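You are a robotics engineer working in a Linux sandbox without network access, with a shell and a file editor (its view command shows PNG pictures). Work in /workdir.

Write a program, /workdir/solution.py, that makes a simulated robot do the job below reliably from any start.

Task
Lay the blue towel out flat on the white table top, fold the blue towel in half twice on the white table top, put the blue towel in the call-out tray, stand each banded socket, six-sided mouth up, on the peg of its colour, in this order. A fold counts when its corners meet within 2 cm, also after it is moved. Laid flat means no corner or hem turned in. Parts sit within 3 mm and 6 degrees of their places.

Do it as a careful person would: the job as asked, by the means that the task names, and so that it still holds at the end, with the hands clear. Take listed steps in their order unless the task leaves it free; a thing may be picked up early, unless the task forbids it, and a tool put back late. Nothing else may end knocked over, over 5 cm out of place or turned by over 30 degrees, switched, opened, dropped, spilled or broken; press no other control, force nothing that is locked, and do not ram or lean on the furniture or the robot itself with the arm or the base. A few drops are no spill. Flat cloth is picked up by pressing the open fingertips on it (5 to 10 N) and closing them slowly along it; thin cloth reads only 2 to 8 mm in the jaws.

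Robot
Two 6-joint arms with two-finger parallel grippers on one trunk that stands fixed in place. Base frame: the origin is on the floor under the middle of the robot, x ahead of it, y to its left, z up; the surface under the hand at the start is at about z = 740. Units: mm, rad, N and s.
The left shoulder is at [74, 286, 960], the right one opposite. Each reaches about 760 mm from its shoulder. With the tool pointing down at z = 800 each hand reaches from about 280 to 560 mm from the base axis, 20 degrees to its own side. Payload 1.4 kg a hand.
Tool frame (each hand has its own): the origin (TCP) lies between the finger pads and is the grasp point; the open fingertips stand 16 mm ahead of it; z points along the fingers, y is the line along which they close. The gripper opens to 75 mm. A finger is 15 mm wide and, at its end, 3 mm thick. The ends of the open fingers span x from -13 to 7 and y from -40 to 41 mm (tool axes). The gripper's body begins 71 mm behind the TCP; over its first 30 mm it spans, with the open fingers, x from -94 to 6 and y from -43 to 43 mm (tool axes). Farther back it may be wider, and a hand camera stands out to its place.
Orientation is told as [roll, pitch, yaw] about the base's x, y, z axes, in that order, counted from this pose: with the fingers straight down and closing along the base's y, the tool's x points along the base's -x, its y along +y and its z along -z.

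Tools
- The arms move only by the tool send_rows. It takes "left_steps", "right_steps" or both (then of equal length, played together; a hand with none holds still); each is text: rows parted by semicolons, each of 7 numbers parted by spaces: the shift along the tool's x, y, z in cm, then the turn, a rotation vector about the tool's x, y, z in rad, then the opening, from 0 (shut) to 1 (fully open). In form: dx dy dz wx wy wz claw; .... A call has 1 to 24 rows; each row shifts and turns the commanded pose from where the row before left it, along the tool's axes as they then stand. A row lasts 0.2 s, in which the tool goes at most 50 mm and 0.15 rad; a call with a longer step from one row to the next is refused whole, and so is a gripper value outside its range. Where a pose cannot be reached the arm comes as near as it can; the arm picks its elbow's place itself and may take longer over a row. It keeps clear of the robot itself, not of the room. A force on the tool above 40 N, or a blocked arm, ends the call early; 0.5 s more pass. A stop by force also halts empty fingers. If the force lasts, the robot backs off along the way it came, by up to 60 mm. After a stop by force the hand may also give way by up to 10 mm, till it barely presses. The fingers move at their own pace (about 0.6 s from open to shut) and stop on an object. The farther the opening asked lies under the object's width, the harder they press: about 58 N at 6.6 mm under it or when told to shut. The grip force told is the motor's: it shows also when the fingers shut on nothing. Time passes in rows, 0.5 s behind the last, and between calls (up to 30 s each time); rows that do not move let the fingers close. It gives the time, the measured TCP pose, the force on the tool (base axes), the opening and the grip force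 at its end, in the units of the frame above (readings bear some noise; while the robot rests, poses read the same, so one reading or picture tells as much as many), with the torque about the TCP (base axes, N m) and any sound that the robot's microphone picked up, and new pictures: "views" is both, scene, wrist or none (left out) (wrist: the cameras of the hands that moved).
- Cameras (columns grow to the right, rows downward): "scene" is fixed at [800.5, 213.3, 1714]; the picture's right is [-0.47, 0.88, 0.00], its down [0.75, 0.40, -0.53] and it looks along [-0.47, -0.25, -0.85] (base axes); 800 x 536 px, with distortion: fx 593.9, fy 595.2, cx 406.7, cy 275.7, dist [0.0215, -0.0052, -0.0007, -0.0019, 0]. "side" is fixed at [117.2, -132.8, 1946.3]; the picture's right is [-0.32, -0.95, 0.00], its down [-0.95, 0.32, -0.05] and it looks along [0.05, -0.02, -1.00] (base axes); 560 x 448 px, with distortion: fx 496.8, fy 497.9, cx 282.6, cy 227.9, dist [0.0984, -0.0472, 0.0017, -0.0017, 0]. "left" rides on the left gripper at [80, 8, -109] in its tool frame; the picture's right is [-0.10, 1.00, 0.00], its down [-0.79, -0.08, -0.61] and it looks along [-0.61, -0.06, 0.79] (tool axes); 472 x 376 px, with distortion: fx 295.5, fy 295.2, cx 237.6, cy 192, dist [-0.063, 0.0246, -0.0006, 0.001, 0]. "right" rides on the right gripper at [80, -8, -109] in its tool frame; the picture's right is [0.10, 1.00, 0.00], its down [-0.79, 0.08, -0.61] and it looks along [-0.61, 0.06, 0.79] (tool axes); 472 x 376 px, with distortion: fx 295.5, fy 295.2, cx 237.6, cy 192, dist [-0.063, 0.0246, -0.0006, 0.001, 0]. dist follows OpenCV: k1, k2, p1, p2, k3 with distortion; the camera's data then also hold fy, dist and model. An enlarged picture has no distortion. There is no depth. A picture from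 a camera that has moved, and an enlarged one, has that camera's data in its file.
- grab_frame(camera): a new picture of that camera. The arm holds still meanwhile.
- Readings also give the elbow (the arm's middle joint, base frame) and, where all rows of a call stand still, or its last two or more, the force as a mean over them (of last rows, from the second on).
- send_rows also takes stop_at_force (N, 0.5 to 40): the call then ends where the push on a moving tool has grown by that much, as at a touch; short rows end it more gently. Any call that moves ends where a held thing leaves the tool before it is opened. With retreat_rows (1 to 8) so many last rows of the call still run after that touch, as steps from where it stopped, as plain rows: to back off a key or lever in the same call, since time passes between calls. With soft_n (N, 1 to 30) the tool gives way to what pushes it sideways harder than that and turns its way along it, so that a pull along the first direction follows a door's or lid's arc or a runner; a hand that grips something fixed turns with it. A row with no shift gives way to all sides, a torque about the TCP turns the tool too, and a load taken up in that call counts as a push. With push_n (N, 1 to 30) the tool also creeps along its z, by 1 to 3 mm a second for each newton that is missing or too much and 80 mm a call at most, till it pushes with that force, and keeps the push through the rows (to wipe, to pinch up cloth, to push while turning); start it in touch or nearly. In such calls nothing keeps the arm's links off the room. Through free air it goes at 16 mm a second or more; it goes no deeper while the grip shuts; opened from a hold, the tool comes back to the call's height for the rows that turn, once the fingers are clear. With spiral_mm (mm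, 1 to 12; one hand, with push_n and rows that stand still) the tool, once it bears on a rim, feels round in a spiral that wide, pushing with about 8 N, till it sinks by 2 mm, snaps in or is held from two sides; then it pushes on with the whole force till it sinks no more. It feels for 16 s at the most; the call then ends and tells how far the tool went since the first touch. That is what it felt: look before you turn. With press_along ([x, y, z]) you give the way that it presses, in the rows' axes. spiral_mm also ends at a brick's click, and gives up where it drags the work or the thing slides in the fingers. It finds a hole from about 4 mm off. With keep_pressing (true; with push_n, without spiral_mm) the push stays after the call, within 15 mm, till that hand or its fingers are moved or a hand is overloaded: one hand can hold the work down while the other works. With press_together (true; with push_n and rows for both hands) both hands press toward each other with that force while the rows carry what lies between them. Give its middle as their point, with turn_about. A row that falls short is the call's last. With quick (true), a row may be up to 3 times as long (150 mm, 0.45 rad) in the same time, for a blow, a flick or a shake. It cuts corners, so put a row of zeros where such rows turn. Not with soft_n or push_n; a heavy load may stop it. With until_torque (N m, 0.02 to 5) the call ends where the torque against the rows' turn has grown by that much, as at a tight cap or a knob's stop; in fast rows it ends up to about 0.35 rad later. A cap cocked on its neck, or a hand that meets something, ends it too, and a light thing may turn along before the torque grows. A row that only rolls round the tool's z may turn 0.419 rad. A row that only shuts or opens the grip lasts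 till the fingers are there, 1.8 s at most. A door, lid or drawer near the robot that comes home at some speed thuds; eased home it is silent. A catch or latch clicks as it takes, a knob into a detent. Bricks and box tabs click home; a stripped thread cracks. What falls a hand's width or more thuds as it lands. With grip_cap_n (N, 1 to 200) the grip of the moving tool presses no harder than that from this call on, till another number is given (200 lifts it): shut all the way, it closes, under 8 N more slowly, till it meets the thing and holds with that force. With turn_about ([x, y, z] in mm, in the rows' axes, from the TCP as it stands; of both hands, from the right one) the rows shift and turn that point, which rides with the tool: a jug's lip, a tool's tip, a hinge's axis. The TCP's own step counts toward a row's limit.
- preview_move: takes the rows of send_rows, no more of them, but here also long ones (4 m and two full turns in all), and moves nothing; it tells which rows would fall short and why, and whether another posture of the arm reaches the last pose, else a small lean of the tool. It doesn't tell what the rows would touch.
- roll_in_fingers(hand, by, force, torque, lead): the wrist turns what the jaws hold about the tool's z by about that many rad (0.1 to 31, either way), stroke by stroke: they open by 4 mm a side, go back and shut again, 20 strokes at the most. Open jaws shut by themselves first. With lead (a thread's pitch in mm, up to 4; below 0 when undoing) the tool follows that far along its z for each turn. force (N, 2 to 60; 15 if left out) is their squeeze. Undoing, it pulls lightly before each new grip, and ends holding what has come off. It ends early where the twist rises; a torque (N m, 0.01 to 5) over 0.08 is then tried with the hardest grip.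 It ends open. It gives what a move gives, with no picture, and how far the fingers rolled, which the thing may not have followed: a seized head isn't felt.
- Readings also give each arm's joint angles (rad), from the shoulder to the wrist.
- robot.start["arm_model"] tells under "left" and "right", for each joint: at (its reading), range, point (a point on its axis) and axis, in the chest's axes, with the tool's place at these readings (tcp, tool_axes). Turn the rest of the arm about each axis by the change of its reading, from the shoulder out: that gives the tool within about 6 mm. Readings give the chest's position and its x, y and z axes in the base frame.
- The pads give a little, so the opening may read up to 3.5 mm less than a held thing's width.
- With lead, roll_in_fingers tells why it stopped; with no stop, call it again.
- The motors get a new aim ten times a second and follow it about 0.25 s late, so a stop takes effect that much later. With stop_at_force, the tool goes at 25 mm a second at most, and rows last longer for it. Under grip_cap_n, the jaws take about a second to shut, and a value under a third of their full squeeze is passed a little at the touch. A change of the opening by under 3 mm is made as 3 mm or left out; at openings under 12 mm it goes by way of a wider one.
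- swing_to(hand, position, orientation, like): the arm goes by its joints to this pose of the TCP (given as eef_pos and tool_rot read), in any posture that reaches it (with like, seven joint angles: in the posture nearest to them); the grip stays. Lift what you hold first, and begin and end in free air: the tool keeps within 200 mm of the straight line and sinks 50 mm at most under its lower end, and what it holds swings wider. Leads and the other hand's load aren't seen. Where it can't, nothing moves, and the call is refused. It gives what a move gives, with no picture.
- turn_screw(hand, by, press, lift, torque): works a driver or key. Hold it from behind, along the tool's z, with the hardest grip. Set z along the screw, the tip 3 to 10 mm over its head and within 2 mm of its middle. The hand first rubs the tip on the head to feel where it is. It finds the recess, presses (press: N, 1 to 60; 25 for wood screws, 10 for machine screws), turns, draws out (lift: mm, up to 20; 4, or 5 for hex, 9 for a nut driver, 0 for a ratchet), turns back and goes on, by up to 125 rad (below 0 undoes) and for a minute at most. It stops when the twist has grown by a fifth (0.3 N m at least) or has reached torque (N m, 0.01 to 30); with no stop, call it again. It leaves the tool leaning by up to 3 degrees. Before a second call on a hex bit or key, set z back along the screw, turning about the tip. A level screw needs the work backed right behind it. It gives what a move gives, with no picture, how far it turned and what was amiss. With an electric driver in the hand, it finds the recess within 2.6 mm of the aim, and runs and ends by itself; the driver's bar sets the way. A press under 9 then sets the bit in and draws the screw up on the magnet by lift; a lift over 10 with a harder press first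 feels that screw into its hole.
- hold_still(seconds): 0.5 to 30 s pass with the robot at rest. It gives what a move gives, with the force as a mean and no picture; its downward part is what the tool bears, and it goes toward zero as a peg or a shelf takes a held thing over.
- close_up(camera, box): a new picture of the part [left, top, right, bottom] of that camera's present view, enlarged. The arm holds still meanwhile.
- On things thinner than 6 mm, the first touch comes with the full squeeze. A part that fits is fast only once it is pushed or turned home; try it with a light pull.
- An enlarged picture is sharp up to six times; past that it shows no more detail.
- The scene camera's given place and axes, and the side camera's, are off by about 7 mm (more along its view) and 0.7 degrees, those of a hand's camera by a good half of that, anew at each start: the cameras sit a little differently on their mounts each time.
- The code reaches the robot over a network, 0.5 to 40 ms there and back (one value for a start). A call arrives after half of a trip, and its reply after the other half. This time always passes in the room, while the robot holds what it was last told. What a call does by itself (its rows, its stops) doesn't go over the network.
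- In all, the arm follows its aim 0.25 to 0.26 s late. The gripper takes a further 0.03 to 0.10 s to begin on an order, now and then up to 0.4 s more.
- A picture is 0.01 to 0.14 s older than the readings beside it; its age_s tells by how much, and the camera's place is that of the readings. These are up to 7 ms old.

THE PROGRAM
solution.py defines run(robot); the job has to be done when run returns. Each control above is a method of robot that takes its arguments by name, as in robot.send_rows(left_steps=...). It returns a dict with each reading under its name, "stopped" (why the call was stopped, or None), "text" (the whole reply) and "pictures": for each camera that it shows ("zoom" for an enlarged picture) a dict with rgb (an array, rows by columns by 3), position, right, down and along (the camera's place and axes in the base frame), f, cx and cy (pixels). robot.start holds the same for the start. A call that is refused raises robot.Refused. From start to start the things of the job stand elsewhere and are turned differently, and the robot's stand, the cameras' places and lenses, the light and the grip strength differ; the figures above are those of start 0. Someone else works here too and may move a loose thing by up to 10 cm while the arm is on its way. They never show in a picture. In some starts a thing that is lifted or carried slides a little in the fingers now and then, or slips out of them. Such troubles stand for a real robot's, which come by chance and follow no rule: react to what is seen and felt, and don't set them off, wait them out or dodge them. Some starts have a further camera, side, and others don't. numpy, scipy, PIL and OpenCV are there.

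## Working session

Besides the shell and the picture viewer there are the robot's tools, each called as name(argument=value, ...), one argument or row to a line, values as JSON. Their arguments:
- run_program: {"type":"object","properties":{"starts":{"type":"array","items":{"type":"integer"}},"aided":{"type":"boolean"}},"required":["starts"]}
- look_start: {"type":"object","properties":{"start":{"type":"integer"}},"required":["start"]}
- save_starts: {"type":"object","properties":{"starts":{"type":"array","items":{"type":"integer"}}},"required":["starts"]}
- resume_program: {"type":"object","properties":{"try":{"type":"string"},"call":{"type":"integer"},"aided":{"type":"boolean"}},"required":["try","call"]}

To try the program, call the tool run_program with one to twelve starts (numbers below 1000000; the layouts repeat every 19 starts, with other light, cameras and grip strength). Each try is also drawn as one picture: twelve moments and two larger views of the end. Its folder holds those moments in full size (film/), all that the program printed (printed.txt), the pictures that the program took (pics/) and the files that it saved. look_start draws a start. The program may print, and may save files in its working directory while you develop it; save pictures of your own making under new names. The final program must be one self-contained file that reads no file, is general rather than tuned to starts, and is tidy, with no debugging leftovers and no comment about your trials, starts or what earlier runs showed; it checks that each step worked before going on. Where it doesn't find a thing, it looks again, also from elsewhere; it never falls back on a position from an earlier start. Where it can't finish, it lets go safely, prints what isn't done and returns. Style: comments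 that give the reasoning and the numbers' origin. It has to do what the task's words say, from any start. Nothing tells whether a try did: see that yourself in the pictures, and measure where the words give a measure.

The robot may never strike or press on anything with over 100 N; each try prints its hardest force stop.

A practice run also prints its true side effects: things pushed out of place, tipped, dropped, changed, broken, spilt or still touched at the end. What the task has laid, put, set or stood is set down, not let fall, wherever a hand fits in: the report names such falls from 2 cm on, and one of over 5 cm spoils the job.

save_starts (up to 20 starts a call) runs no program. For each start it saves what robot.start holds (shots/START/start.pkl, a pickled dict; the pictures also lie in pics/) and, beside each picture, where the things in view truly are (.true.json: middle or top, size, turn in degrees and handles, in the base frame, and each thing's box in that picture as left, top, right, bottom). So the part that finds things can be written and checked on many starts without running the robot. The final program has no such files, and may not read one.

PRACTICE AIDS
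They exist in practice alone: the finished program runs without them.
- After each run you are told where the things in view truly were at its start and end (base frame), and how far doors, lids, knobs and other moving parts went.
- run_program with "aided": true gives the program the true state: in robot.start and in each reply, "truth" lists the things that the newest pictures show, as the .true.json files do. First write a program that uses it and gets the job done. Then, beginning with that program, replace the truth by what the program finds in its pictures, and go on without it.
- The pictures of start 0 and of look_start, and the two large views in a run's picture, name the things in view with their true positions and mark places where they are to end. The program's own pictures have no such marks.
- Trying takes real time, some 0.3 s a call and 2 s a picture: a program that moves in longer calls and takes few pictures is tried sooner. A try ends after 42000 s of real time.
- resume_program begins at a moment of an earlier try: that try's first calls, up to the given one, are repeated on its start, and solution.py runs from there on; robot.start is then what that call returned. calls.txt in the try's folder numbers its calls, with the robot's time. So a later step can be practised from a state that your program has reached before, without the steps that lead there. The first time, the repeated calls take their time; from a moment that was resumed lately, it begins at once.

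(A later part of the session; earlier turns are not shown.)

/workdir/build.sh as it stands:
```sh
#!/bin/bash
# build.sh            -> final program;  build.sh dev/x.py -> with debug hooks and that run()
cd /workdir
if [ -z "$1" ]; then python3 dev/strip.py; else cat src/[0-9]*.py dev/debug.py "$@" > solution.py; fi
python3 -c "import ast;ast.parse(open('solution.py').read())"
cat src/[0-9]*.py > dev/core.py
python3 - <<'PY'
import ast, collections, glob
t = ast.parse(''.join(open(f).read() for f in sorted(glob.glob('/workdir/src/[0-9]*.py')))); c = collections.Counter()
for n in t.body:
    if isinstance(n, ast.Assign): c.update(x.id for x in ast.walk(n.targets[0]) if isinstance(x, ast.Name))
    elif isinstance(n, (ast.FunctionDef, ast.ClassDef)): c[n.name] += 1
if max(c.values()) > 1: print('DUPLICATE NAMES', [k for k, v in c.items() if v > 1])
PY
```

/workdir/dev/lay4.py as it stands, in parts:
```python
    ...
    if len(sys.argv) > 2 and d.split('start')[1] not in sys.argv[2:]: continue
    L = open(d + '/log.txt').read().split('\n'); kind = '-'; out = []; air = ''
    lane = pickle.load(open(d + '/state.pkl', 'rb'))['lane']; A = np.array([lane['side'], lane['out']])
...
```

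run_program(
  starts=[300,301,302,303,304,305,306,307,308,309,310,311],
  aided=true,
)

```text
start 300: the program ran to its end; ended at 1649 s after 876 calls; force stops 0; side effects: none; picture: runs/160_start300/film.png
truly, at the start (base frame, mm): blue towel middle [383.0, 101.0, 765.0], its own corners [[455.0, 214.0, 743.0], [404.0, 139.0, 741.0], [330.0, -45.0, 742.0], [309.0, 132.0, 741.0]], 21% lying open; white table top top [500.0, -170.0, 740.0], turned 90.0 degrees; call-out tray top [479.0, 380.0, 744.0], turned -90.0 degrees; red banded socket middle [272.0, 468.0, 755.0], turned -108.0 degrees; blue banded socket middle [237.0, 223.0, 755.0], turned 94.0 degrees; green banded socket middle [232.0, 360.0, 755.0], turned -119.0 degrees; yellow banded socket middle [271.0, 330.0, 755.0], turned 13.0 degrees; purple banded socket middle [200.0, 59.0, 755.0], turned 52.0 degrees; orange banded socket middle [213.0, 506.0, 755.0], turned -102.0 degrees; white banded socket middle [231.0, 300.0, 755.0], turned 97.0 degrees; black banded socket middle [272.0, 516.0, 755.0], turned -73.0 degrees; pink banded socket middle [204.0, 450.0, 755.0], turned -109.0 degrees; call-out tray middle [445.0, 380.0, 754.0], turned -90.0 degrees
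truly, at the end (base frame, mm): blue towel middle [370.0, -194.0, 741.0], its own corners [[244.0, -421.0, 741.0], [506.0, -383.0, 757.0], [500.0, 35.0, 743.0], [213.0, 3.0, 757.0]], 99% lying open; white table top top [500.0, -170.0, 740.0], turned 90.0 degrees; call-out tray top [479.0, 380.0, 744.0], turned -90.0 degrees; red banded socket middle [272.0, 468.0, 755.0], turned -108.0 degrees; blue banded socket middle [237.0, 223.0, 755.0], turned 94.0 degrees; green banded socket middle [232.0, 360.0, 755.0], turned -119.0 degrees; yellow banded socket middle [271.0, 330.0, 755.0], turned 13.0 degrees; purple banded socket middle [269.0, 563.0, 755.0], turned 119.0 degrees; orange banded socket middle [213.0, 506.0, 755.0], turned -102.0 degrees; white banded socket middle [231.0, 300.0, 755.0], turned 97.0 degrees; black banded socket middle [272.0, 516.0, 755.0], turned -73.0 degrees; pink banded socket middle [204.0, 450.0, 755.0], turned -109.0 degrees
RES end t1649 wall 55 min

start 301: the program ran to its end; ended at 1628 s after 832 calls; force stops 0; side effects: none; picture: runs/160_start301/film.png
truly, at the start (base frame, mm): blue towel middle [371.0, -236.0, 763.0], its own corners [[439.0, -109.0, 742.0], [396.0, -199.0, 741.0], [323.0, -363.0, 741.0], [271.0, -204.0, 741.0]], 21% lying open; white table top top [500.0, -470.0, 740.0], turned 90.0 degrees; call-out tray top [479.0, 80.0, 744.0], turned -90.0 degrees; red banded socket middle [372.0, -124.0, 755.0], turned 99.0 degrees; blue banded socket middle [275.0, -54.0, 755.0], turned 153.0 degrees; green banded socket middle [198.0, 134.0, 755.0], turned -51.0 degrees; yellow banded socket middle [234.0, 84.0, 755.0], turned 157.0 degrees; purple banded socket middle [194.0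, 37.0, 755.0], turned -97.0 degrees; orange banded socket middle [192.0, 188.0, 755.0], turned -102.0 degrees; white banded socket middle [213.0, -64.0, 755.0], turned 73.0 degrees; black banded socket middle [197.0, 244.0, 755.0], turned -12.0 degrees; pink banded socket middle [276.0, 186.0, 755.0], turned -179.0 degrees; call-out tray middle [445.0, 80.0, 754.0], turned -90.0 degrees
truly, at the end (base frame, mm): blue towel middle [450.0, -351.0, 755.0], its own corners [[430.0, -222.0, 741.0], [453.0, -123.0, 742.0], [364.0, -462.0, 741.0], [493.0, -514.0, 757.0]], 32% lying open; white table top top [500.0, -470.0, 740.0], turned 90.0 degrees; call-out tray top [479.0, 80.0, 744.0], turned -90.0 degrees; red banded socket middle [213.0, -18.0, 755.0], turned 115.0 degrees; blue banded socket middle [269.0, 1.0, 755.0], turned 154.0 degrees; green banded socket middle [198.0, 134.0, 755.0], turned -51.0 degrees; yellow banded socket middle [234.0, 84.0, 755.0], turned 157.0 degrees; purple banded socket middle [194.0, 37.0, 755.0], turned -97.0 degrees; orange banded socket middle [192.0, 188.0, 755.0], turned -102.0 degrees; white banded socket middle [213.0, -64.0, 755.0], turned 73.0 degrees; black banded socket middle [197.0, 244.0, 755.0], turned -12.0 degrees; pink banded socket middle [276.0, 186.0, 755.0], turned -179.0 degrees; spring retainer middle [225.0, 627.0, 744.0], turned -90.0 degrees; rocker arm middle [254.0, 555.0, 745.0], turned -90.0 degrees; cover nut middle [290.0, 638.0, 745.0], turned -90.0 degrees
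IN TRAY t909 spread 15
RES end t1628 wall 59 min

start 302: the program ran to its end; ended at 1647 s after 849 calls; force stops 0; side effects: none; picture: runs/160_start302/film.png
truly, at the start (base frame, mm): blue towel middle [382.0, -293.0, 764.0], its own corners [[462.0, -197.0, 751.0], [392.0, -272.0, 741.0], [321.0, -413.0, 741.0], [302.0, -257.0, 741.0]], 20% lying open; white table top top [500.0, -470.0, 740.0], turned 90.0 degrees; call-out tray top [479.0, 80.0, 744.0], turned -90.0 degrees; red banded socket middle [253.0, 41.0, 755.0], turned -97.0 degrees; blue banded socket middle [278.0, -74.0, 755.0], turned 67.0 degrees; green banded socket middle [230.0, 132.0, 755.0], turned 171.0 degrees; yellow banded socket middle [274.0, -8.0, 755.0], turned 77.0 degrees; purple banded socket middle [225.0, -157.0, 755.0], turned 81.0 degrees; orange banded socket middle [199.0, 216.0, 755.0], turned -63.0 degrees; white banded socket middle [270.0, 86.0, 755.0], turned -98.0 degrees; black banded socket middle [190.0, 113.0, 755.0], turned -104.0 degrees; pink banded socket middle [250.0, 256.0, 755.0], turned -133.0 degrees; call-out tray middle [445.0, 80.0, 754.0], turned -90.0 degrees
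truly, at the end (base frame, mm): blue towel middle [484.0, -350.0, 749.0], its own corners [[381.0, -204.0, 741.0], [451.0, -132.0, 751.0], [366.0, -508.0, 741.0], [503.0, -525.0, 742.0]], 48% lying open; white table top top [500.0, -470.0, 740.0], turned 90.0 degrees; call-out tray top [479.0, 80.0, 744.0], turned -90.0 degrees; red banded socket middle [253.0, 41.0, 755.0], turned -97.0 degrees; blue banded socket middle [243.0, -50.0, 755.0], turned 107.0 degrees; green banded socket middle [230.0, 132.0, 755.0], turned 171.0 degrees; yellow banded socket middle [274.0, -8.0, 755.0], turned 77.0 degrees; purple banded socket middle [227.0, -5.0, 755.0], turned 80.0 degrees; orange banded socket middle [199.0, 216.0, 755.0], turned -63.0 degrees; white banded socket middle [270.0, 86.0, 755.0], turned -98.0 degrees; black banded socket middle [190.0, 113.0, 755.0], turned -104.0 degrees; pink banded socket middle [250.0, 256.0, 755.0], turned -133.0 degrees; guide plate middle [276.0, 425.0, 748.0], turned -90.0 degrees
IN TRAY t604 spread 22
RES end t1647 wall 58 min

start 303: the program ran to its end; ended at 1655 s after 886 calls; force stops 0; side effects: none; picture: runs/160_start303/film.png
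truly, at the start (base frame, mm): blue towel middle [402.0, 44.0, 766.0], its own corners [[470.0, 172.0, 748.0], [417.0, 75.0, 742.0], [349.0, -57.0, 741.0], [312.0, 34.0, 742.0]], 17% lying open; white table top top [500.0, -170.0, 740.0], turned 90.0 degrees; call-out tray top [479.0, 380.0, 744.0], turned -90.0 degrees; red banded socket middle [213.0, 310.0, 755.0], turned -66.0 degrees; blue banded socket middle [194.0, 202.0, 755.0], turned 137.0 degrees; green banded socket middle [208.0, 358.0, 755.0], turned 32.0 degrees; yellow banded socket middle [263.0, 506.0, 755.0], turned -116.0 degrees; purple banded socket middle [242.0, 582.0, 755.0], turned 47.0 degrees; orange banded socket middle [277.0, 432.0, 755.0], turned -107.0 degrees; white banded socket middle [254.0, 385.0, 755.0], turned -157.0 degrees; black banded socket middle [270.0, 276.0, 755.0], turned -53.0 degrees; pink banded socket middle [215.0, 156.0, 755.0], turned 176.0 degrees; call-out tray middle [445.0, 380.0, 754.0], turned -90.0 degrees; guide plate middle [276.0, 725.0, 748.0], turned -90.0 degrees
truly, at the end (base frame, mm): blue towel middle [367.0, -189.0, 742.0], its own corners [[215.0, 17.0, 741.0], [486.0, 2.0, 755.0], [461.0, -394.0, 741.0], [276.0, -406.0, 743.0]], 83% lying open; white table top top [500.0, -170.0, 740.0], turned 90.0 degrees; call-out tray top [479.0, 380.0, 744.0], turned -90.0 degrees; red banded socket middle [213.0, 310.0, 755.0], turned -66.0 degrees; blue banded socket middle [194.0, 202.0, 755.0], turned 137.0 degrees; green banded socket middle [208.0, 358.0, 755.0], turned 32.0 degrees; yellow banded socket middle [263.0, 506.0, 755.0], turned -116.0 degrees; purple banded socket middle [242.0, 582.0, 755.0], turned 47.0 degrees; orange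 banded socket middle [277.0, 432.0, 755.0], turned -107.0 degrees; white banded socket middle [254.0, 385.0, 755.0], turned -157.0 degrees; black banded socket middle [270.0, 276.0, 755.0], turned -53.0 degrees; pink banded socket middle [215.0, 156.0, 755.0], turned 176.0 degrees
RES end t1655 wall 64 min

start 304: the program ran to its end; ended at 1658 s after 896 calls; force stops 0; side effects: none; picture: runs/160_start304/film.png
truly, at the start (base frame, mm): blue towel middle [450.0, -269.0, 765.0], its own corners [[493.0, -145.0, 741.0], [457.0, -258.0, 741.0], [417.0, -411.0, 742.0], [390.0, -253.0, 741.0]], 21% lying open; white table top top [500.0, -470.0, 740.0], turned 90.0 degrees; call-out tray top [479.0, 80.0, 744.0], turned -90.0 degrees; red banded socket middle [203.0, -159.0, 755.0], turned -57.0 degrees; blue banded socket middle [264.0, 17.0, 755.0], turned 99.0 degrees; green banded socket middle [253.0, -31.0, 755.0], turned -4.0 degrees; yellow banded socket middle [247.0, -96.0, 755.0], turned -84.0 degrees; purple banded socket middle [213.0, 262.0, 755.0], turned 42.0 degrees; orange banded socket middle [261.0, 158.0, 755.0], turned -83.0 degrees; white banded socket middle [242.0, 60.0, 755.0], turned -63.0 degrees; black banded socket middle [262.0, 109.0, 755.0], turned 71.0 degrees; pink banded socket middle [190.0, 132.0, 755.0], turned -86.0 degrees; call-out tray middle [445.0, 80.0, 754.0], turned -90.0 degrees
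truly, at the end (base frame, mm): blue towel middle [336.0, -372.0, 744.0], its own corners [[228.0, -133.0, 741.0], [512.0, -195.0, 741.0], [414.0, -616.0, 745.0], [254.0, -557.0, 741.0]], 83% lying open; white table top top [500.0, -470.0, 740.0], turned 90.0 degrees; call-out tray top [479.0, 80.0, 744.0], turned -90.0 degrees; red banded socket middle [211.0, -22.0, 755.0], turned -23.0 degrees; blue banded socket middle [264.0, 17.0, 755.0], turned 99.0 degrees; green banded socket middle [253.0, -31.0, 755.0], turned -4.0 degrees; yellow banded socket middle [212.0, 24.0, 755.0], turned -126.0 degrees; purple banded socket middle [213.0, 262.0, 755.0], turned 42.0 degrees; orange banded socket middle [261.0, 158.0, 755.0], turned -83.0 degrees; white banded socket middle [242.0, 60.0, 755.0], turned -63.0 degrees; black banded socket middle [262.0, 109.0, 755.0], turned 71.0 degrees; pink banded socket middle [190.0, 132.0, 755.0], turned -86.0 degrees; spring retainer middle [225.0, 627.0, 744.0], turned -90.0 degrees; rocker arm middle [254.0, 555.0, 745.0], turned -90.0 degrees; cover nut middle [290.0, 638.0, 745.0], turned -90.0 degrees; guide plate middle [276.0, 425.0, 748.0], turned -90.0 degrees
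RES end t1657 wall 55 min

start 305: the program ran to its end; ended at 1622 s after 852 calls; force stops 0; side effects: none; picture: runs/160_start305/film.png
truly, at the start (base frame, mm): blue towel middle [369.0, -295.0, 761.0], its own corners [[455.0, -197.0, 748.0], [378.0, -284.0, 741.0], [327.0, -428.0, 742.0], [255.0, -271.0, 741.0]], 22% lying open; white table top top [500.0, -470.0, 740.0], turned 90.0 degrees; call-out tray top [479.0, 80.0, 744.0], turned -90.0 degrees; red banded socket middle [251.0, 128.0, 755.0], turned 60.0 degrees; blue banded socket middle [233.0, -102.0, 755.0], turned -81.0 degrees; green banded socket middle [263.0, 217.0, 755.0], turned -73.0 degrees; yellow banded socket middle [205.0, 182.0, 755.0], turned 134.0 degrees; purple banded socket middle [267.0, 45.0, 755.0], turned -121.0 degrees; orange banded socket middle [230.0, -203.0, 755.0], turned -12.0 degrees; white banded socket middle [200.0, 98.0, 755.0], turned -6.0 degrees; black banded socket middle [190.0, -6.0, 755.0], turned -87.0 degrees; pink banded socket middle [207.0, 271.0, 755.0], turned -130.0 degrees; call-out tray middle [445.0, 80.0, 754.0], turned -90.0 degrees; guide plate middle [276.0, 425.0, 748.0], turned -90.0 degrees
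truly, at the end (base frame, mm): blue towel middle [376.0, -338.0, 742.0], its own corners [[515.0, -560.0, 741.0], [265.0, -544.0, 746.0], [233.0, -115.0, 748.0], [522.0, -140.0, 744.0]], 95% lying open; white table top top [500.0, -470.0, 740.0], turned 90.0 degrees; call-out tray top [479.0, 81.0, 744.0], turned -90.0 degrees; red banded socket middle [251.0, 128.0, 755.0], turned 60.0 degrees; blue banded socket middle [216.0, -97.0, 755.0], turned -80.0 degrees; green banded socket middle [263.0, 217.0, 755.0], turned -73.0 degrees; yellow banded socket middle [205.0, 182.0, 755.0], turned 134.0 degrees; purple banded socket middle [267.0, 45.0, 755.0], turned -121.0 degrees; orange banded socket middle [214.0, -224.0, 750.0], turned 95.0 degrees; white banded socket middle [200.0, 98.0, 755.0], turned -6.0 degrees; black banded socket middle [190.0, -6.0, 755.0], turned -87.0 degrees; pink banded socket middle [207.0, 271.0, 755.0], turned -130.0 degrees; rocker arm middle [254.0, 503.0, 745.0], turned -90.0 degrees
RES end t1622 wall 51 min

start 306: the program ran to its end; ended at 1639 s after 862 calls; force stops 0; side effects: none; picture: runs/160_start306/film.png
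truly, at the start (base frame, mm): blue towel middle [380.0, 92.0, 767.0], its own corners [[462.0, 195.0, 753.0], [400.0, 82.0, 741.0], [299.0, -4.0, 742.0], [324.0, 102.0, 741.0]], 16% lying open; white table top top [500.0, -170.0, 740.0], turned 90.0 degrees; call-out tray top [479.0, 380.0, 744.0], turned -90.0 degrees; red banded socket middle [196.0, 150.0, 755.0], turned 7.0 degrees; blue banded socket middle [246.0, 448.0, 755.0], turned 126.0 degrees; green banded socket middle [198.0, 424.0, 755.0], turned -66.0 degrees; yellow banded socket middle [247.0, 383.0, 755.0], turned -179.0 degrees; purple banded socket middle [266.0, 524.0, 755.0], turned -11.0 degrees; orange banded socket middle [204.0, 477.0, 755.0], turned -163.0 degrees; white banded socket middle [264.0, 282.0, 755.0], turned -129.0 degrees; black banded socket middle [193.0, 309.0, 755.0], turned 75.0 degrees; pink banded socket middle [246.0, 113.0, 755.0], turned -145.0 degrees; call-out tray middle [445.0, 380.0, 754.0], turned -90.0 degrees
truly, at the end (base frame, mm): blue towel middle [375.0, -210.0, 741.0], its own corners [[231.0, 11.0, 741.0], [518.0, -7.0, 755.0], [512.0, -430.0, 741.0], [238.0, -397.0, 741.0]], 100% lying open; white table top top [500.0, -170.0, 740.0], turned 90.0 degrees; call-out tray top [479.0, 380.0, 744.0], turned -90.0 degrees; red banded socket middle [196.0, 150.0, 755.0], turned 7.0 degrees; blue banded socket middle [246.0, 448.0, 755.0], turned 126.0 degrees; green banded socket middle [198.0, 424.0, 755.0], turned -66.0 degrees; yellow banded socket middle [247.0, 383.0, 755.0], turned -179.0 degrees; purple banded socket middle [266.0, 524.0, 755.0], turned -11.0 degrees; orange banded socket middle [204.0, 477.0, 755.0], turned -163.0 degrees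; white banded socket middle [264.0, 282.0, 755.0], turned -129.0 degrees; black banded socket middle [193.0, 309.0, 755.0], turned 75.0 degrees; pink banded socket middle [240.0, 176.0, 755.0], turned -135.0 degrees
IN TRAY t694 spread 11
RES end t1639 wall 55 min

start 307: the program ran to its end; ended at 1614 s after 813 calls; force stops 0; side effects: none; picture: runs/160_start307/film.png
truly, at the start (base frame, mm): blue towel middle [349.0, -270.0, 767.0], its own corners [[464.0, -217.0, 744.0], [346.0, -264.0, 741.0], [215.0, -301.0, 746.0], [365.0, -208.0, 744.0]], 19% lying open; white table top top [304.0, -474.0, 740.0], turned 45.0 degrees; call-out tray top [678.0, -70.0, 744.0], turned -135.0 degrees; red banded socket middle [345.0, 3.0, 755.0], turned -80.0 degrees; blue banded socket middle [443.0, -1.0, 755.0], turned 161.0 degrees; green banded socket middle [470.0, 32.0, 755.0], turned 156.0 degrees; yellow banded socket middle [523.0, 68.0, 755.0], turned 75.0 degrees; purple banded socket middle [385.0, 51.0, 755.0], turned 124.0 degrees; orange banded socket middle [580.0, 205.0, 755.0], turned -145.0 degrees; white banded socket middle [621.0, 240.0, 755.0], turned -111.0 degrees; black banded socket middle [549.0, 114.0, 755.0], turned -153.0 degrees; pink banded socket middle [533.0, 174.0, 755.0], turned -161.0 degrees; call-out tray middle [654.0, -46.0, 754.0], turned -135.0 degrees
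truly, at the end (base frame, mm): blue towel middle [366.0, -375.0, 750.0], its own corners [[499.0, -552.0, 741.0], [482.0, -541.0, 741.0], [329.0, -212.0, 741.0], [329.0, -228.0, 742.0]], 32% lying open; white table top top [304.0, -474.0, 740.0], turned 45.0 degrees; call-out tray top [678.0, -70.0, 744.0], turned -135.0 degrees; red banded socket middle [345.0, 3.0, 755.0], turned -80.0 degrees; blue banded socket middle [443.0, -1.0, 755.0], turned 161.0 degrees; green banded socket middle [470.0, 32.0, 755.0], turned 156.0 degrees; yellow banded socket middle [523.0, 68.0, 755.0], turned 75.0 degrees; purple banded socket middle [385.0, 51.0, 755.0], turned 124.0 degrees; orange banded socket middle [580.0, 205.0, 755.0], turned -145.0 degrees; white banded socket middle [621.0, 240.0, 755.0], turned -111.0 degrees; black banded socket middle [549.0, 114.0, 755.0], turned -153.0 degrees; pink banded socket middle [533.0, 174.0, 755.0], turned -161.0 degrees; folded orange t-shirt middle [-190.0, -785.0, 769.0], turned -134.0 degrees; folded orange t-shirt middle [-174.0, -793.0, 749.0], turned -136.0 degrees
RES end t1614 wall 54 min

start 308: the program ran to its end; ended at 1654 s after 845 calls; force stops 0; side effects: none; picture: runs/160_start308/film.png
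truly, at the start (base frame, mm): blue towel middle [380.0, 97.0, 768.0], its own corners [[454.0, 202.0, 741.0], [396.0, 142.0, 741.0], [325.0, -29.0, 741.0], [334.0, 147.0, 741.0]], 18% lying open; white table top top [500.0, -170.0, 740.0], turned 90.0 degrees; call-out tray top [479.0, 380.0, 744.0], turned -90.0 degrees; red banded socket middle [276.0, 334.0, 755.0], turned 119.0 degrees; blue banded socket middle [195.0, 447.0, 755.0], turned -139.0 degrees; green banded socket middle [250.0, 545.0, 755.0], turned 67.0 degrees; yellow banded socket middle [189.0, 522.0, 755.0], turned -25.0 degrees; purple banded socket middle [280.0, 279.0, 755.0], turned -138.0 degrees; orange banded socket middle [253.0, 83.0, 755.0], turned 83.0 degrees; white banded socket middle [270.0, 443.0, 755.0], turned 101.0 degrees; black banded socket middle [212.0, 318.0, 755.0], turned -84.0 degrees; pink banded socket middle [200.0, 257.0, 755.0], turned -56.0 degrees; call-out tray middle [445.0, 380.0, 754.0], turned -90.0 degrees; guide plate middle [276.0, 725.0, 748.0], turned -90.0 degrees
truly, at the end (base frame, mm): blue towel middle [339.0, -175.0, 743.0], its own corners [[200.0, 7.0, 741.0], [422.0, 64.0, 741.0], [521.0, -357.0, 742.0], [233.0, -406.0, 751.0]], 86% lying open; white table top top [500.0, -170.0, 740.0], turned 90.0 degrees; call-out tray top [479.0, 380.0, 744.0], turned -90.0 degrees; red banded socket middle [276.0, 334.0, 755.0], turned 119.0 degrees; blue banded socket middle [195.0, 447.0, 755.0], turned -139.0 degrees; green banded socket middle [250.0, 545.0, 755.0], turned 67.0 degrees; yellow banded socket middle [189.0, 522.0, 755.0], turned -25.0 degrees; purple banded socket middle [280.0, 279.0, 755.0], turned -138.0 degrees; orange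 banded socket middle [210.0, 147.0, 755.0], turned 110.0 degrees; white banded socket middle [270.0, 443.0, 755.0], turned 101.0 degrees; black banded socket middle [212.0, 318.0, 755.0], turned -84.0 degrees; pink banded socket middle [200.0, 257.0, 755.0], turned -56.0 degrees
RES end t1654 wall 54 min

start 309: the program ran to its end; ended at 1631 s after 870 calls; force stops 0; side effects: blue towel is still touched; picture: runs/160_start309/film.png
truly, at the start (base frame, mm): blue towel middle [336.0, -342.0, 767.0], its own corners [[467.0, -307.0, 747.0], [353.0, -331.0, 741.0], [210.0, -360.0, 741.0], [279.0, -274.0, 741.0]], 17% lying open; white table top top [304.0, -545.0, 740.0], turned 45.0 degrees; call-out tray top [678.0, -141.0, 744.0], turned -135.0 degrees; red banded socket middle [553.0, 61.0, 755.0], turned -154.0 degrees; blue banded socket middle [471.0, -11.0, 755.0], turned -113.0 degrees; green banded socket middle [590.0, 155.0, 755.0], turned 116.0 degrees; yellow banded socket middle [518.0, 34.0, 755.0], turned -24.0 degrees; purple banded socket middle [450.0, 35.0, 755.0], turned 6.0 degrees; orange banded socket middle [547.0, 113.0, 755.0], turned 176.0 degrees; white banded socket middle [410.0, -40.0, 755.0], turned 108.0 degrees; black banded socket middle [384.0, -80.0, 755.0], turned -65.0 degrees; pink banded socket middle [602.0, 74.0, 755.0], turned -143.0 degrees; call-out tray middle [654.0, -117.0, 754.0], turned -135.0 degrees
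truly, at the end (base frame, mm): blue towel middle [351.0, -469.0, 1050.0], its own corners [[372.0, -626.0, 929.0], [340.0, -640.0, 1067.0], [301.0, -294.0, 974.0], [310.0, -292.0, 1038.0]], 19% lying open; white table top top [304.0, -545.0, 740.0], turned 45.0 degrees; call-out tray top [678.0, -141.0, 744.0], turned -135.0 degrees; red banded socket middle [553.0, 61.0, 755.0], turned -154.0 degrees; blue banded socket middle [471.0, -11.0, 755.0], turned -113.0 degrees; green banded socket middle [590.0, 155.0, 755.0], turned 116.0 degrees; yellow banded socket middle [518.0, 34.0, 755.0], turned -24.0 degrees; purple banded socket middle [450.0, 35.0, 755.0], turned 6.0 degrees; orange banded socket middle [547.0, 113.0, 755.0], turned 176.0 degrees; white banded socket middle [410.0, -40.0, 755.0], turned 108.0 degrees; black banded socket middle [384.0, -80.0, 755.0], turned -65.0 degrees; pink banded socket middle [602.0, 74.0, 755.0], turned -143.0 degrees
RES end t1631 wall 66 min

start 310: the program ran to its end; ended at 1617 s after 855 calls; force stops 0; side effects: none; picture: runs/160_start310/film.png
truly, at the start (base frame, mm): blue towel middle [378.0, 95.0, 764.0], its own corners [[457.0, 214.0, 741.0], [409.0, 131.0, 741.0], [331.0, -5.0, 741.0], [271.0, 89.0, 741.0]], 19% lying open; white table top top [500.0, -170.0, 740.0], turned 90.0 degrees; call-out tray top [479.0, 380.0, 744.0], turned -90.0 degrees; red banded socket middle [250.0, 149.0, 755.0], turned -117.0 degrees; blue banded socket middle [237.0, 321.0, 755.0], turned 2.0 degrees; green banded socket middle [220.0, 417.0, 755.0], turned -88.0 degrees; yellow banded socket middle [243.0, 358.0, 755.0], turned 116.0 degrees; purple banded socket middle [231.0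, 562.0, 755.0], turned 92.0 degrees; orange banded socket middle [268.0, 544.0, 755.0], turned -87.0 degrees; white banded socket middle [197.0, 373.0, 755.0], turned 61.0 degrees; black banded socket middle [208.0, 74.0, 755.0], turned -158.0 degrees; pink banded socket middle [257.0, 270.0, 755.0], turned -31.0 degrees; call-out tray middle [445.0, 380.0, 754.0], turned -90.0 degrees; guide plate middle [276.0, 725.0, 748.0], turned -90.0 degrees
truly, at the end (base frame, mm): blue towel middle [370.0, -244.0, 741.0], its own corners [[258.0, -4.0, 741.0], [540.0, -55.0, 752.0], [478.0, -478.0, 742.0], [190.0, -434.0, 741.0]], 100% lying open; white table top top [500.0, -170.0, 740.0], turned 90.0 degrees; call-out tray top [479.0, 380.0, 744.0], turned -90.0 degrees; red banded socket middle [240.0, 190.0, 755.0], turned -111.0 degrees; blue banded socket middle [237.0, 321.0, 755.0], turned 2.0 degrees; green banded socket middle [220.0, 417.0, 755.0], turned -88.0 degrees; yellow banded socket middle [243.0, 358.0, 755.0], turned 116.0 degrees; purple banded socket middle [231.0, 562.0, 755.0], turned 92.0 degrees; orange banded socket middle [268.0, 544.0, 755.0], turned -87.0 degrees; white banded socket middle [197.0, 373.0, 755.0], turned 61.0 degrees; black banded socket middle [208.0, 235.0, 755.0], turned -106.0 degrees; pink banded socket middle [257.0, 270.0, 755.0], turned -31.0 degrees
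RES end t1617 wall 56 min

start 311: the program ran to its end; ended at 1639 s after 871 calls; force stops 0; side effects: blue towel is still touched; picture: runs/160_start311/film.png
truly, at the start (base frame, mm): blue towel middle [397.0, -260.0, 768.0], its own corners [[517.0, -193.0, 741.0], [432.0, -250.0, 741.0], [251.0, -316.0, 741.0], [350.0, -186.0, 741.0]], 20% lying open; white table top top [304.0, -474.0, 740.0], turned 45.0 degrees; call-out tray top [678.0, -70.0, 744.0], turned -135.0 degrees; red banded socket middle [430.0, 8.0, 755.0], turned -157.0 degrees; blue banded socket middle [424.0, -40.0, 755.0], turned -175.0 degrees; green banded socket middle [297.0, -60.0, 755.0], turned 97.0 degrees; yellow banded socket middle [515.0, 65.0, 755.0], turned 95.0 degrees; purple banded socket middle [566.0, 163.0, 755.0], turned -68.0 degrees; orange banded socket middle [576.0, 218.0, 755.0], turned 37.0 degrees; white banded socket middle [487.0, 116.0, 755.0], turned -174.0 degrees; black banded socket middle [262.0, -85.0, 755.0], turned -33.0 degrees; pink banded socket middle [656.0, 210.0, 755.0], turned -67.0 degrees
truly, at the end (base frame, mm): blue towel middle [261.0, -434.0, 757.0], its own corners [[280.0, -558.0, 741.0], [329.0, -518.0, 741.0], [223.0, -223.0, 808.0], [385.0, -404.0, 749.0]], 33% lying open; white table top top [304.0, -474.0, 740.0], turned 45.0 degrees; call-out tray top [678.0, -70.0, 744.0], turned -135.0 degrees; red banded socket middle [430.0, 8.0, 755.0], turned -157.0 degrees; blue banded socket middle [424.0, -40.0, 755.0], turned -175.0 degrees; green banded socket middle [297.0, -60.0, 755.0], turned 97.0 degrees; yellow banded socket middle [515.0, 65.0, 755.0], turned 95.0 degrees; purple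 banded socket middle [566.0, 163.0, 755.0], turned -68.0 degrees; orange banded socket middle [576.0, 218.0, 755.0], turned 37.0 degrees; white banded socket middle [487.0, 116.0, 755.0], turned -174.0 degrees; black banded socket middle [262.0, -85.0, 755.0], turned -33.0 degrees; pink banded socket middle [656.0, 210.0, 755.0], turned -67.0 degrees
IN TRAY t554 spread 8
IN TRAY t1328 spread 10
RES end t1639 wall 60 min
```

```bash
cd /workdir; ./build.sh; cd dev; python3 lay4.py 160; grep -h "CRASH" ../runs/160_start*/log.txt; grep "top short by\|RES state[123]\|folded?\|beyond the" ../runs/160_start*/log.txt | sed 's/..\/runs\/160_start//; s/\/log.txt//'
```

```text
never used: [] lines 2883 longest 163
300: -20 Ao69 o69 i96(gF -1,30,-3,2 1,1,3,3) w100(gF -5,2,-2,3 1,6,3,3) S1 S2 S2 S2 S3 -27 AoX33 AoX44 Ao60 i98(gF -1,11,5,3 1,5,4,18) w98(gF -2,6,5,4 1,3,4,21) p98(gF -2,6,7,3 1,4,4,23) o71 i84 o51 i65 o38 Ao63 o63 o68
301: -20 Ao48 o34 Ao57 o52 o50 Ao71 i100(gF 0,0,3,1 0,2,6,4) S1 S2 S3 -26 Ao57 o67 o62 o58 i83 o49 o44 AoX36
302: -18 Ao35 Ao63 i86(gF 14,41,3,48 1,13,4,3) w95(gF 21,9,5,12 0,8,4,3) w99(gF 1,2,5,8 0,3,4,1) S1 S2 S3 -27 AoX30 AoX34 AoX68 o55 AoX27 Ao59 o67 o62 i82 o54 o54 i80 o49
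303: -16 AoX28 Ao58 o74 o75 i91(gF 11,3,-3,57 6,10,5,4) w97(gF 14,0,0,22 2,8,5,5) w98(gF 10,1,-2,5 0,10,5,3) p98(gF 10,3,-1,5 0,10,6,3) S1 -52 AoX46 AoX29 AoX44 AoX39 AoX40 AoX32 AoX40 Ao69
304: -20 AoX38 Ao48 Ao52 Ao58 i74 o56 o37 Ao68 o62 i95(gF -2,5,0,29 1,13,2,15) w98(gF 4,6,0,4 1,11,2,17) p98(gF 4,7,-1,4 1,12,2,16) o73 i94(BT 13,5,1,38 12,1,8,5) w98(BT 16,3,-1,7 13,1,8,5) w101(BT -2,3,1,-1 13,1,8,5) p100(BT 6,3,1,4 7,1,8,5) p100(BT 3,1,3,4 8,1,4,5) o63 i90(gF 4,21,-1,30 1,2,1,4) w94(gF 8,21,0,3 2,1,1,4) w96(gF 8,2,-2,3 2,4,2,5) o67 o59
305: -21 Ao70 o69 o69 i89(gF 22,49,2,13 3,5,2,2) w93(gF 19,19,2,13 3,15,2,2) w95(gF 12,9,-1,13 2,20,3,2) w94(gF 11,9,-1,16 3,22,2,2) w94(gF 15,11,-1,14 4,21,3,2) w92(gF 14,12,-1,21 4,22,3,3) p92(gF 13,17,0,22 4,25,3,2) o62 i96(BT 1,1,-3,24 15,3,15,8) w98(BT 4,0,-4,6 11,3,15,7) p99(BT 8,-1,-1,6 11,3,3,7) p98(BT 12,-2,-1,6 11,3,3,7) o54 AoX50 Ao69 o59 i92(gF 14,3,10,36 2,15,3,22) w94(gF 7,5,1,16 3,14,4,26) w98(gF 16,0,7,10 2,15,4,24) w99(gF -1,3,1,9 4,16,3,26) p99(gF 2,3,1,6 4,16,4,24) o70 o68
306: -15 AoX45 Ao68 o72 i90(gF 4,6,0,57 8,5,2,3) w90(gF 2,9,1,53 7,6,3,3) w98(gF 12,1,1,9 4,3,2,3) S1 S2 S3 -27 AoX30 AoX49 Ao63 o61 o68 o69 i97(gF 1,22,0,1 1,17,5,5) w99(gF 0,4,-2,1 1,16,5,5) p99(gF 6,3,-2,1 1,17,6,5) o69 i100(BT -1,5,0,-1 14,4,13,2) p100(BT 1,7,0,-1 15,3,4,2) o70
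307: -20 Ao65 o73 i93(gF 9,3,0,23 4,4,2,6) w98(gF 13,0,-1,0 5,4,3,6) S0 S1 -50 Ao61 o71 i91(gT 13,41,5,5 1,11,2,10) w94(gF 10,12,6,4 1,5,1,10) w97(gF 6,2,8,5 2,9,2,16) p97(gF 6,3,8,5 1,9,2,11) S0 -98(gT -1,5,4,5 1,8,3,13) p98(gF 0,5,5,6 1,8,3,11) S1 S1 S1 S1 -50 Ao61 o55 o64 i94(gF 9,4,1,20 2,4,2,5) w98(gF 14,3,2,9 0,5,3,5) w100(gF -2,4,4,3 1,5,2,3) S1 S2 S2 S2 S2 -26
308: -18 Ao70 o69 i101(gF -4,0,0,1 2,6,3,4) S1 -50 AoX28 AoX43 Ao49 o69 i93(gF 14,3,1,36 5,6,2,14) w97(gF 12,3,-1,8 1,8,2,15) p97(gF 10,4,-2,7 1,12,2,16) o65 i100(BT -3,3,0,0 13,1,1,3) p100(BT -1,3,0,1 8,1,1,4) p100(BT 0,3,0,1 8,1,1,3) o69 i90(gF 5,42,-2,15 1,13,6,4) w89(gF 3,34,-3,20 2,17,7,3) w89(gF 2,36,-3,25 2,15,6,3) w88(gF 3,35,-3,29 3,15,6,3) p88(gF 7,35,-3,29 2,16,6,3) o57 i100(BT -1,4,0,1 10,1,8,3) p99(BT 1,4,0,2 8,1,8,3) o65
309: -16 AoX36 Ao69 o62 i98(gF 11,-1,1,3 2,3,3,14) p98(gF 10,-1,2,5 2,3,3,8) S0 -98(gT 0,2,1,17 5,3,3,9) w101(gF 0,1,-2,0 1,3,3,8) p101(gF 0,1,-1,1 0,3,3,8) S1 -52 AoX41 Ao58 o41 Ao55 AoX37 AoX43 AoX29 AoX30
310: -19 AoX37 AoX39 AoX35 AoX36 Ao31 Ao70 o62 i98(gF -1,6,2,6 1,9,3,18) p98(gF 6,3,0,6 1,7,3,14) p98(gF 6,3,-1,7 1,7,3,13) o70 i88(BT 4,43,-1,26 12,7,2,1) w89(BT 5,39,-1,24 11,6,2,1) w99(BT 14,4,0,4 13,5,2,2) w99(BT 5,1,4,5 12,6,2,1) p99(BT 8,1,4,5 13,6,2,1) o62 o68 o68 i95(gF 9,22,1,6 2,9,6,15) w96(gF 16,4,3,10 2,6,7,15) w100(gF -1,-1,0,4 1,5,6,15)
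311: -19 Ao60 o69 i96(gF 8,25,1,6 2,4,3,5) w100(gF 14,-2,-1,5 2,2,3,4) w98(gF 18,-1,1,6 1,5,3,5) w98(gF 2,3,3,6 0,4,2,5) S0 S1 S2 S3 -26 Ao69 o60 oX57 o62 Ao57 o71 i94(gF 11,31,6,4 2,12,3,2) w97(gF 9,7,6,4 1,6,3,2) S0 -100(gT 9,11,3,4 3,4,3,2) w100(gF 11,0,4,5 2,3,3,2) S1 S2 S3 -26 Ao33 Ao34
300:RES state1 t470 #252 open 0.5 d01 9 d23 3 d03 438 d12 432 d02 440 d13 430
300:folded? over [-3,-2,0,-1] blunt [1,1,4,6] area 1.004 line 0.009
300:RES state2 t515 #274 open 0.27 d01 7 d23 3 d03 5 d12 10 d02 4 d13 8
300:folded? over [-1,-1,-2,-1] blunt [3,2,2,3] area 1.002 line 0.009
300:RES state2 t541 #291 open 0.27 d01 7 d23 3 d03 5 d12 10 d02 4 d13 9
300:folded? over [-2,0,-3,0] blunt [3,3,2,3] area 1.001 line 0.009
300:RES state2 t566 #308 open 0.27 d01 7 d23 3 d03 7 d12 11 d02 8 d13 9
300:folded? over [-2,0,-2,0] blunt [3,3,2,3] area 1.003 line 0.010
300:RES state3 t604 #328 open 0.27 d01 39 d23 1 d03 39 d12 14 d02 39 d13 14
300:beyond the bay 2
300:top short by [np.float64(37.0), 0.0, np.float64(36.5), 0.0]
300:folded? over [13,-9,17,-1] blunt [12,12,9,12] area 1.015 line 0.041
301:RES state1 t828 #441 open 0.52 d01 9 d23 2 d03 428 d12 437 d02 429 d13 436
301:folded? over [0,1,0,3] blunt [2,0,8,4] area 1.029 line 0.012
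301:RES state2 t867 #463 open 0.26 d01 8 d23 5 d03 20 d12 13 d02 19 d13 12
301:folded? over [-2,-2,-2,-2] blunt [4,5,3,1] area 0.987 line 0.013
301:RES state3 t909 #483 open 0.26 d01 6 d23 3 d03 14 d12 11 d02 15 d13 9
301:beyond the bay -16
301:top short by [0.0, 0.0]
301:folded? over [-2,0,0,-2] blunt [5,4,3,1] area 0.997 line 0.013
302:RES state1 t527 #289 open 0.51 d01 5 d23 6 d03 436 d12 433 d02 435 d13 434
302:folded? over [-7,-1,0,-1] blunt [2,1,5,4] area 0.989 line 0.010
302:RES state2 t568 #311 open 0.26 d01 4 d23 5 d03 8 d12 4 d02 3 d13 8
302:folded? over [0,-3,0,-3] blunt [4,5,5,2] area 0.987 line 0.010
302:RES state3 t604 #331 open 0.26 d01 22 d23 5 d03 22 d12 4 d02 19 d13 6
302:beyond the bay -9
302:top short by []
302:folded? over [-3,4,1,-3] blunt [2,3,10,5] area 1.001 line 0.023
303:RES state1 t615 #323 open 0.52 d01 46 d23 20 d03 434 d12 431 d02 449 d13 415
303:folded? over [3,13,11,5] blunt [2,10,17,10] area 1.047 line 0.013
306:RES state1 t611 #320 open 0.51 d01 10 d23 12 d03 431 d12 434 d02 437 d13 428
306:folded? over [-3,3,0,3] blunt [1,0,3,6] area 1.029 line 0.011
306:RES state2 t652 #342 open 0.26 d01 11 d23 5 d03 5 d12 13 d02 8 d13 9
306:folded? over [-1,0,0,1] blunt [4,0,4,4] area 1.006 line 0.009
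306:RES state3 t694 #362 open 0.26 d01 9 d23 5 d03 3 d12 11 d02 8 d13 8
306:beyond the bay 1
306:top short by [0.0, 0.0, 0.0, 0.0]
306:folded? over [-1,1,-1,-1] blunt [4,2,3,7] area 1.002 line 0.009
307:RES state1 t462 #228 open 0.53 d01 14 d23 25 d03 432 d12 434 d02 447 d13 420
307:folded? over [7,-2,10,0] blunt [7,1,3,14] area 1.020 line 0.014
307:RES state1 t946 #473 open 0.51 d01 10 d23 16 d03 428 d12 434 d02 435 d13 427
307:folded? over [0,-2,1,1] blunt [4,1,2,3] area 1.003 line 0.013
307:RES state1 t946 #475 open 0.51 d01 10 d23 16 d03 428 d12 434 d02 435 d13 427
307:folded? over [0,-2,1,1] blunt [4,1,2,3] area 1.003 line 0.013
307:RES state1 t946 #477 open 0.51 d01 10 d23 16 d03 428 d12 434 d02 435 d13 427
307:folded? over [0,-2,1,1] blunt [4,1,2,4] area 1.003 line 0.012
307:RES state1 t946 #479 open 0.51 d01 10 d23 16 d03 428 d12 434 d02 435 d13 427
307:RES state1 t1371 #672 open 0.51 d01 6 d23 10 d03 435 d12 434 d02 435 d13 435
307:folded? over [0,-4,2,-2] blunt [3,1,2,5] area 0.997 line 0.012
307:RES state2 t1415 #694 open 0.27 d01 8 d23 11 d03 9 d12 14 d02 7 d13 8
307:folded? over [0,-7,-2,-3] blunt [4,2,2,4] area 0.974 line 0.012
307:RES state2 t1441 #709 open 0.27 d01 8 d23 10 d03 8 d12 14 d02 7 d13 8
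307:folded? over [-1,-2,-4,0] blunt [4,4,3,3] area 0.994 line 0.013
307:RES state2 t1463 #724 open 0.27 d01 8 d23 9 d03 8 d12 13 d02 6 d13 8
307:folded? over [-2,-3,-5,0] blunt [3,3,2,3] area 0.992 line 0.014
307:RES state2 t1490 #739 open 0.27 d01 16 d23 9 d03 15 d12 13 d02 10 d13 8
308:RES state1 t450 #228 open 0.51 d01 6 d23 7 d03 431 d12 428 d02 433 d13 426
308:folded? over [-1,1,1,-9] blunt [8,1,4,7] area 1.009 line 0.009
309:RES state1 t640 #319 open 0.54 d01 42 d23 17 d03 435 d12 431 d02 452 d13 414
309:folded? over [1,0,7,10] blunt [14,1,6,16] area 1.046 line 0.009
311:RES state1 t474 #256 open 0.51 d01 8 d23 9 d03 433 d12 431 d02 437 d13 427
311:folded? over [1,4,2,3] blunt [3,1,4,4] area 1.038 line 0.009
311:RES state2 t513 #278 open 0.27 d01 4 d23 7 d03 8 d12 2 d02 2 d13 8
311:folded? over [-2,-2,0,1] blunt [4,1,5,5] area 1.000 line 0.008
311:RES state3 t554 #298 open 0.26 d01 2 d23 6 d03 8 d12 2 d02 4 d13 8
311:beyond the bay -8
311:top short by [0.0, 0.0, 0.0, 0.0]
311:folded? over [-5,-1,-2,-1] blunt [1,2,5,5] area 0.982 line 0.008
311:RES state1 t1248 #662 open 0.52 d01 9 d23 11 d03 434 d12 433 d02 436 d13 431
311:folded? over [-1,4,1,2] blunt [4,1,3,6] area 1.033 line 0.009
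311:RES state2 t1286 #684 open 0.27 d01 8 d23 4 d03 6 d12 8 d02 4 d13 8
311:folded? over [1,-3,0,1] blunt [6,3,4,7] area 1.005 line 0.009
311:RES state3 t1328 #704 open 0.26 d01 7 d23 2 d03 6 d12 9 d02 6 d13 10
311:beyond the bay -3
311:top short by [0.0, 0.0, 0.0, 0.0]
311:folded? over [-2,-1,-3,0] blunt [3,4,5,5] area 0.993 line 0.008
```

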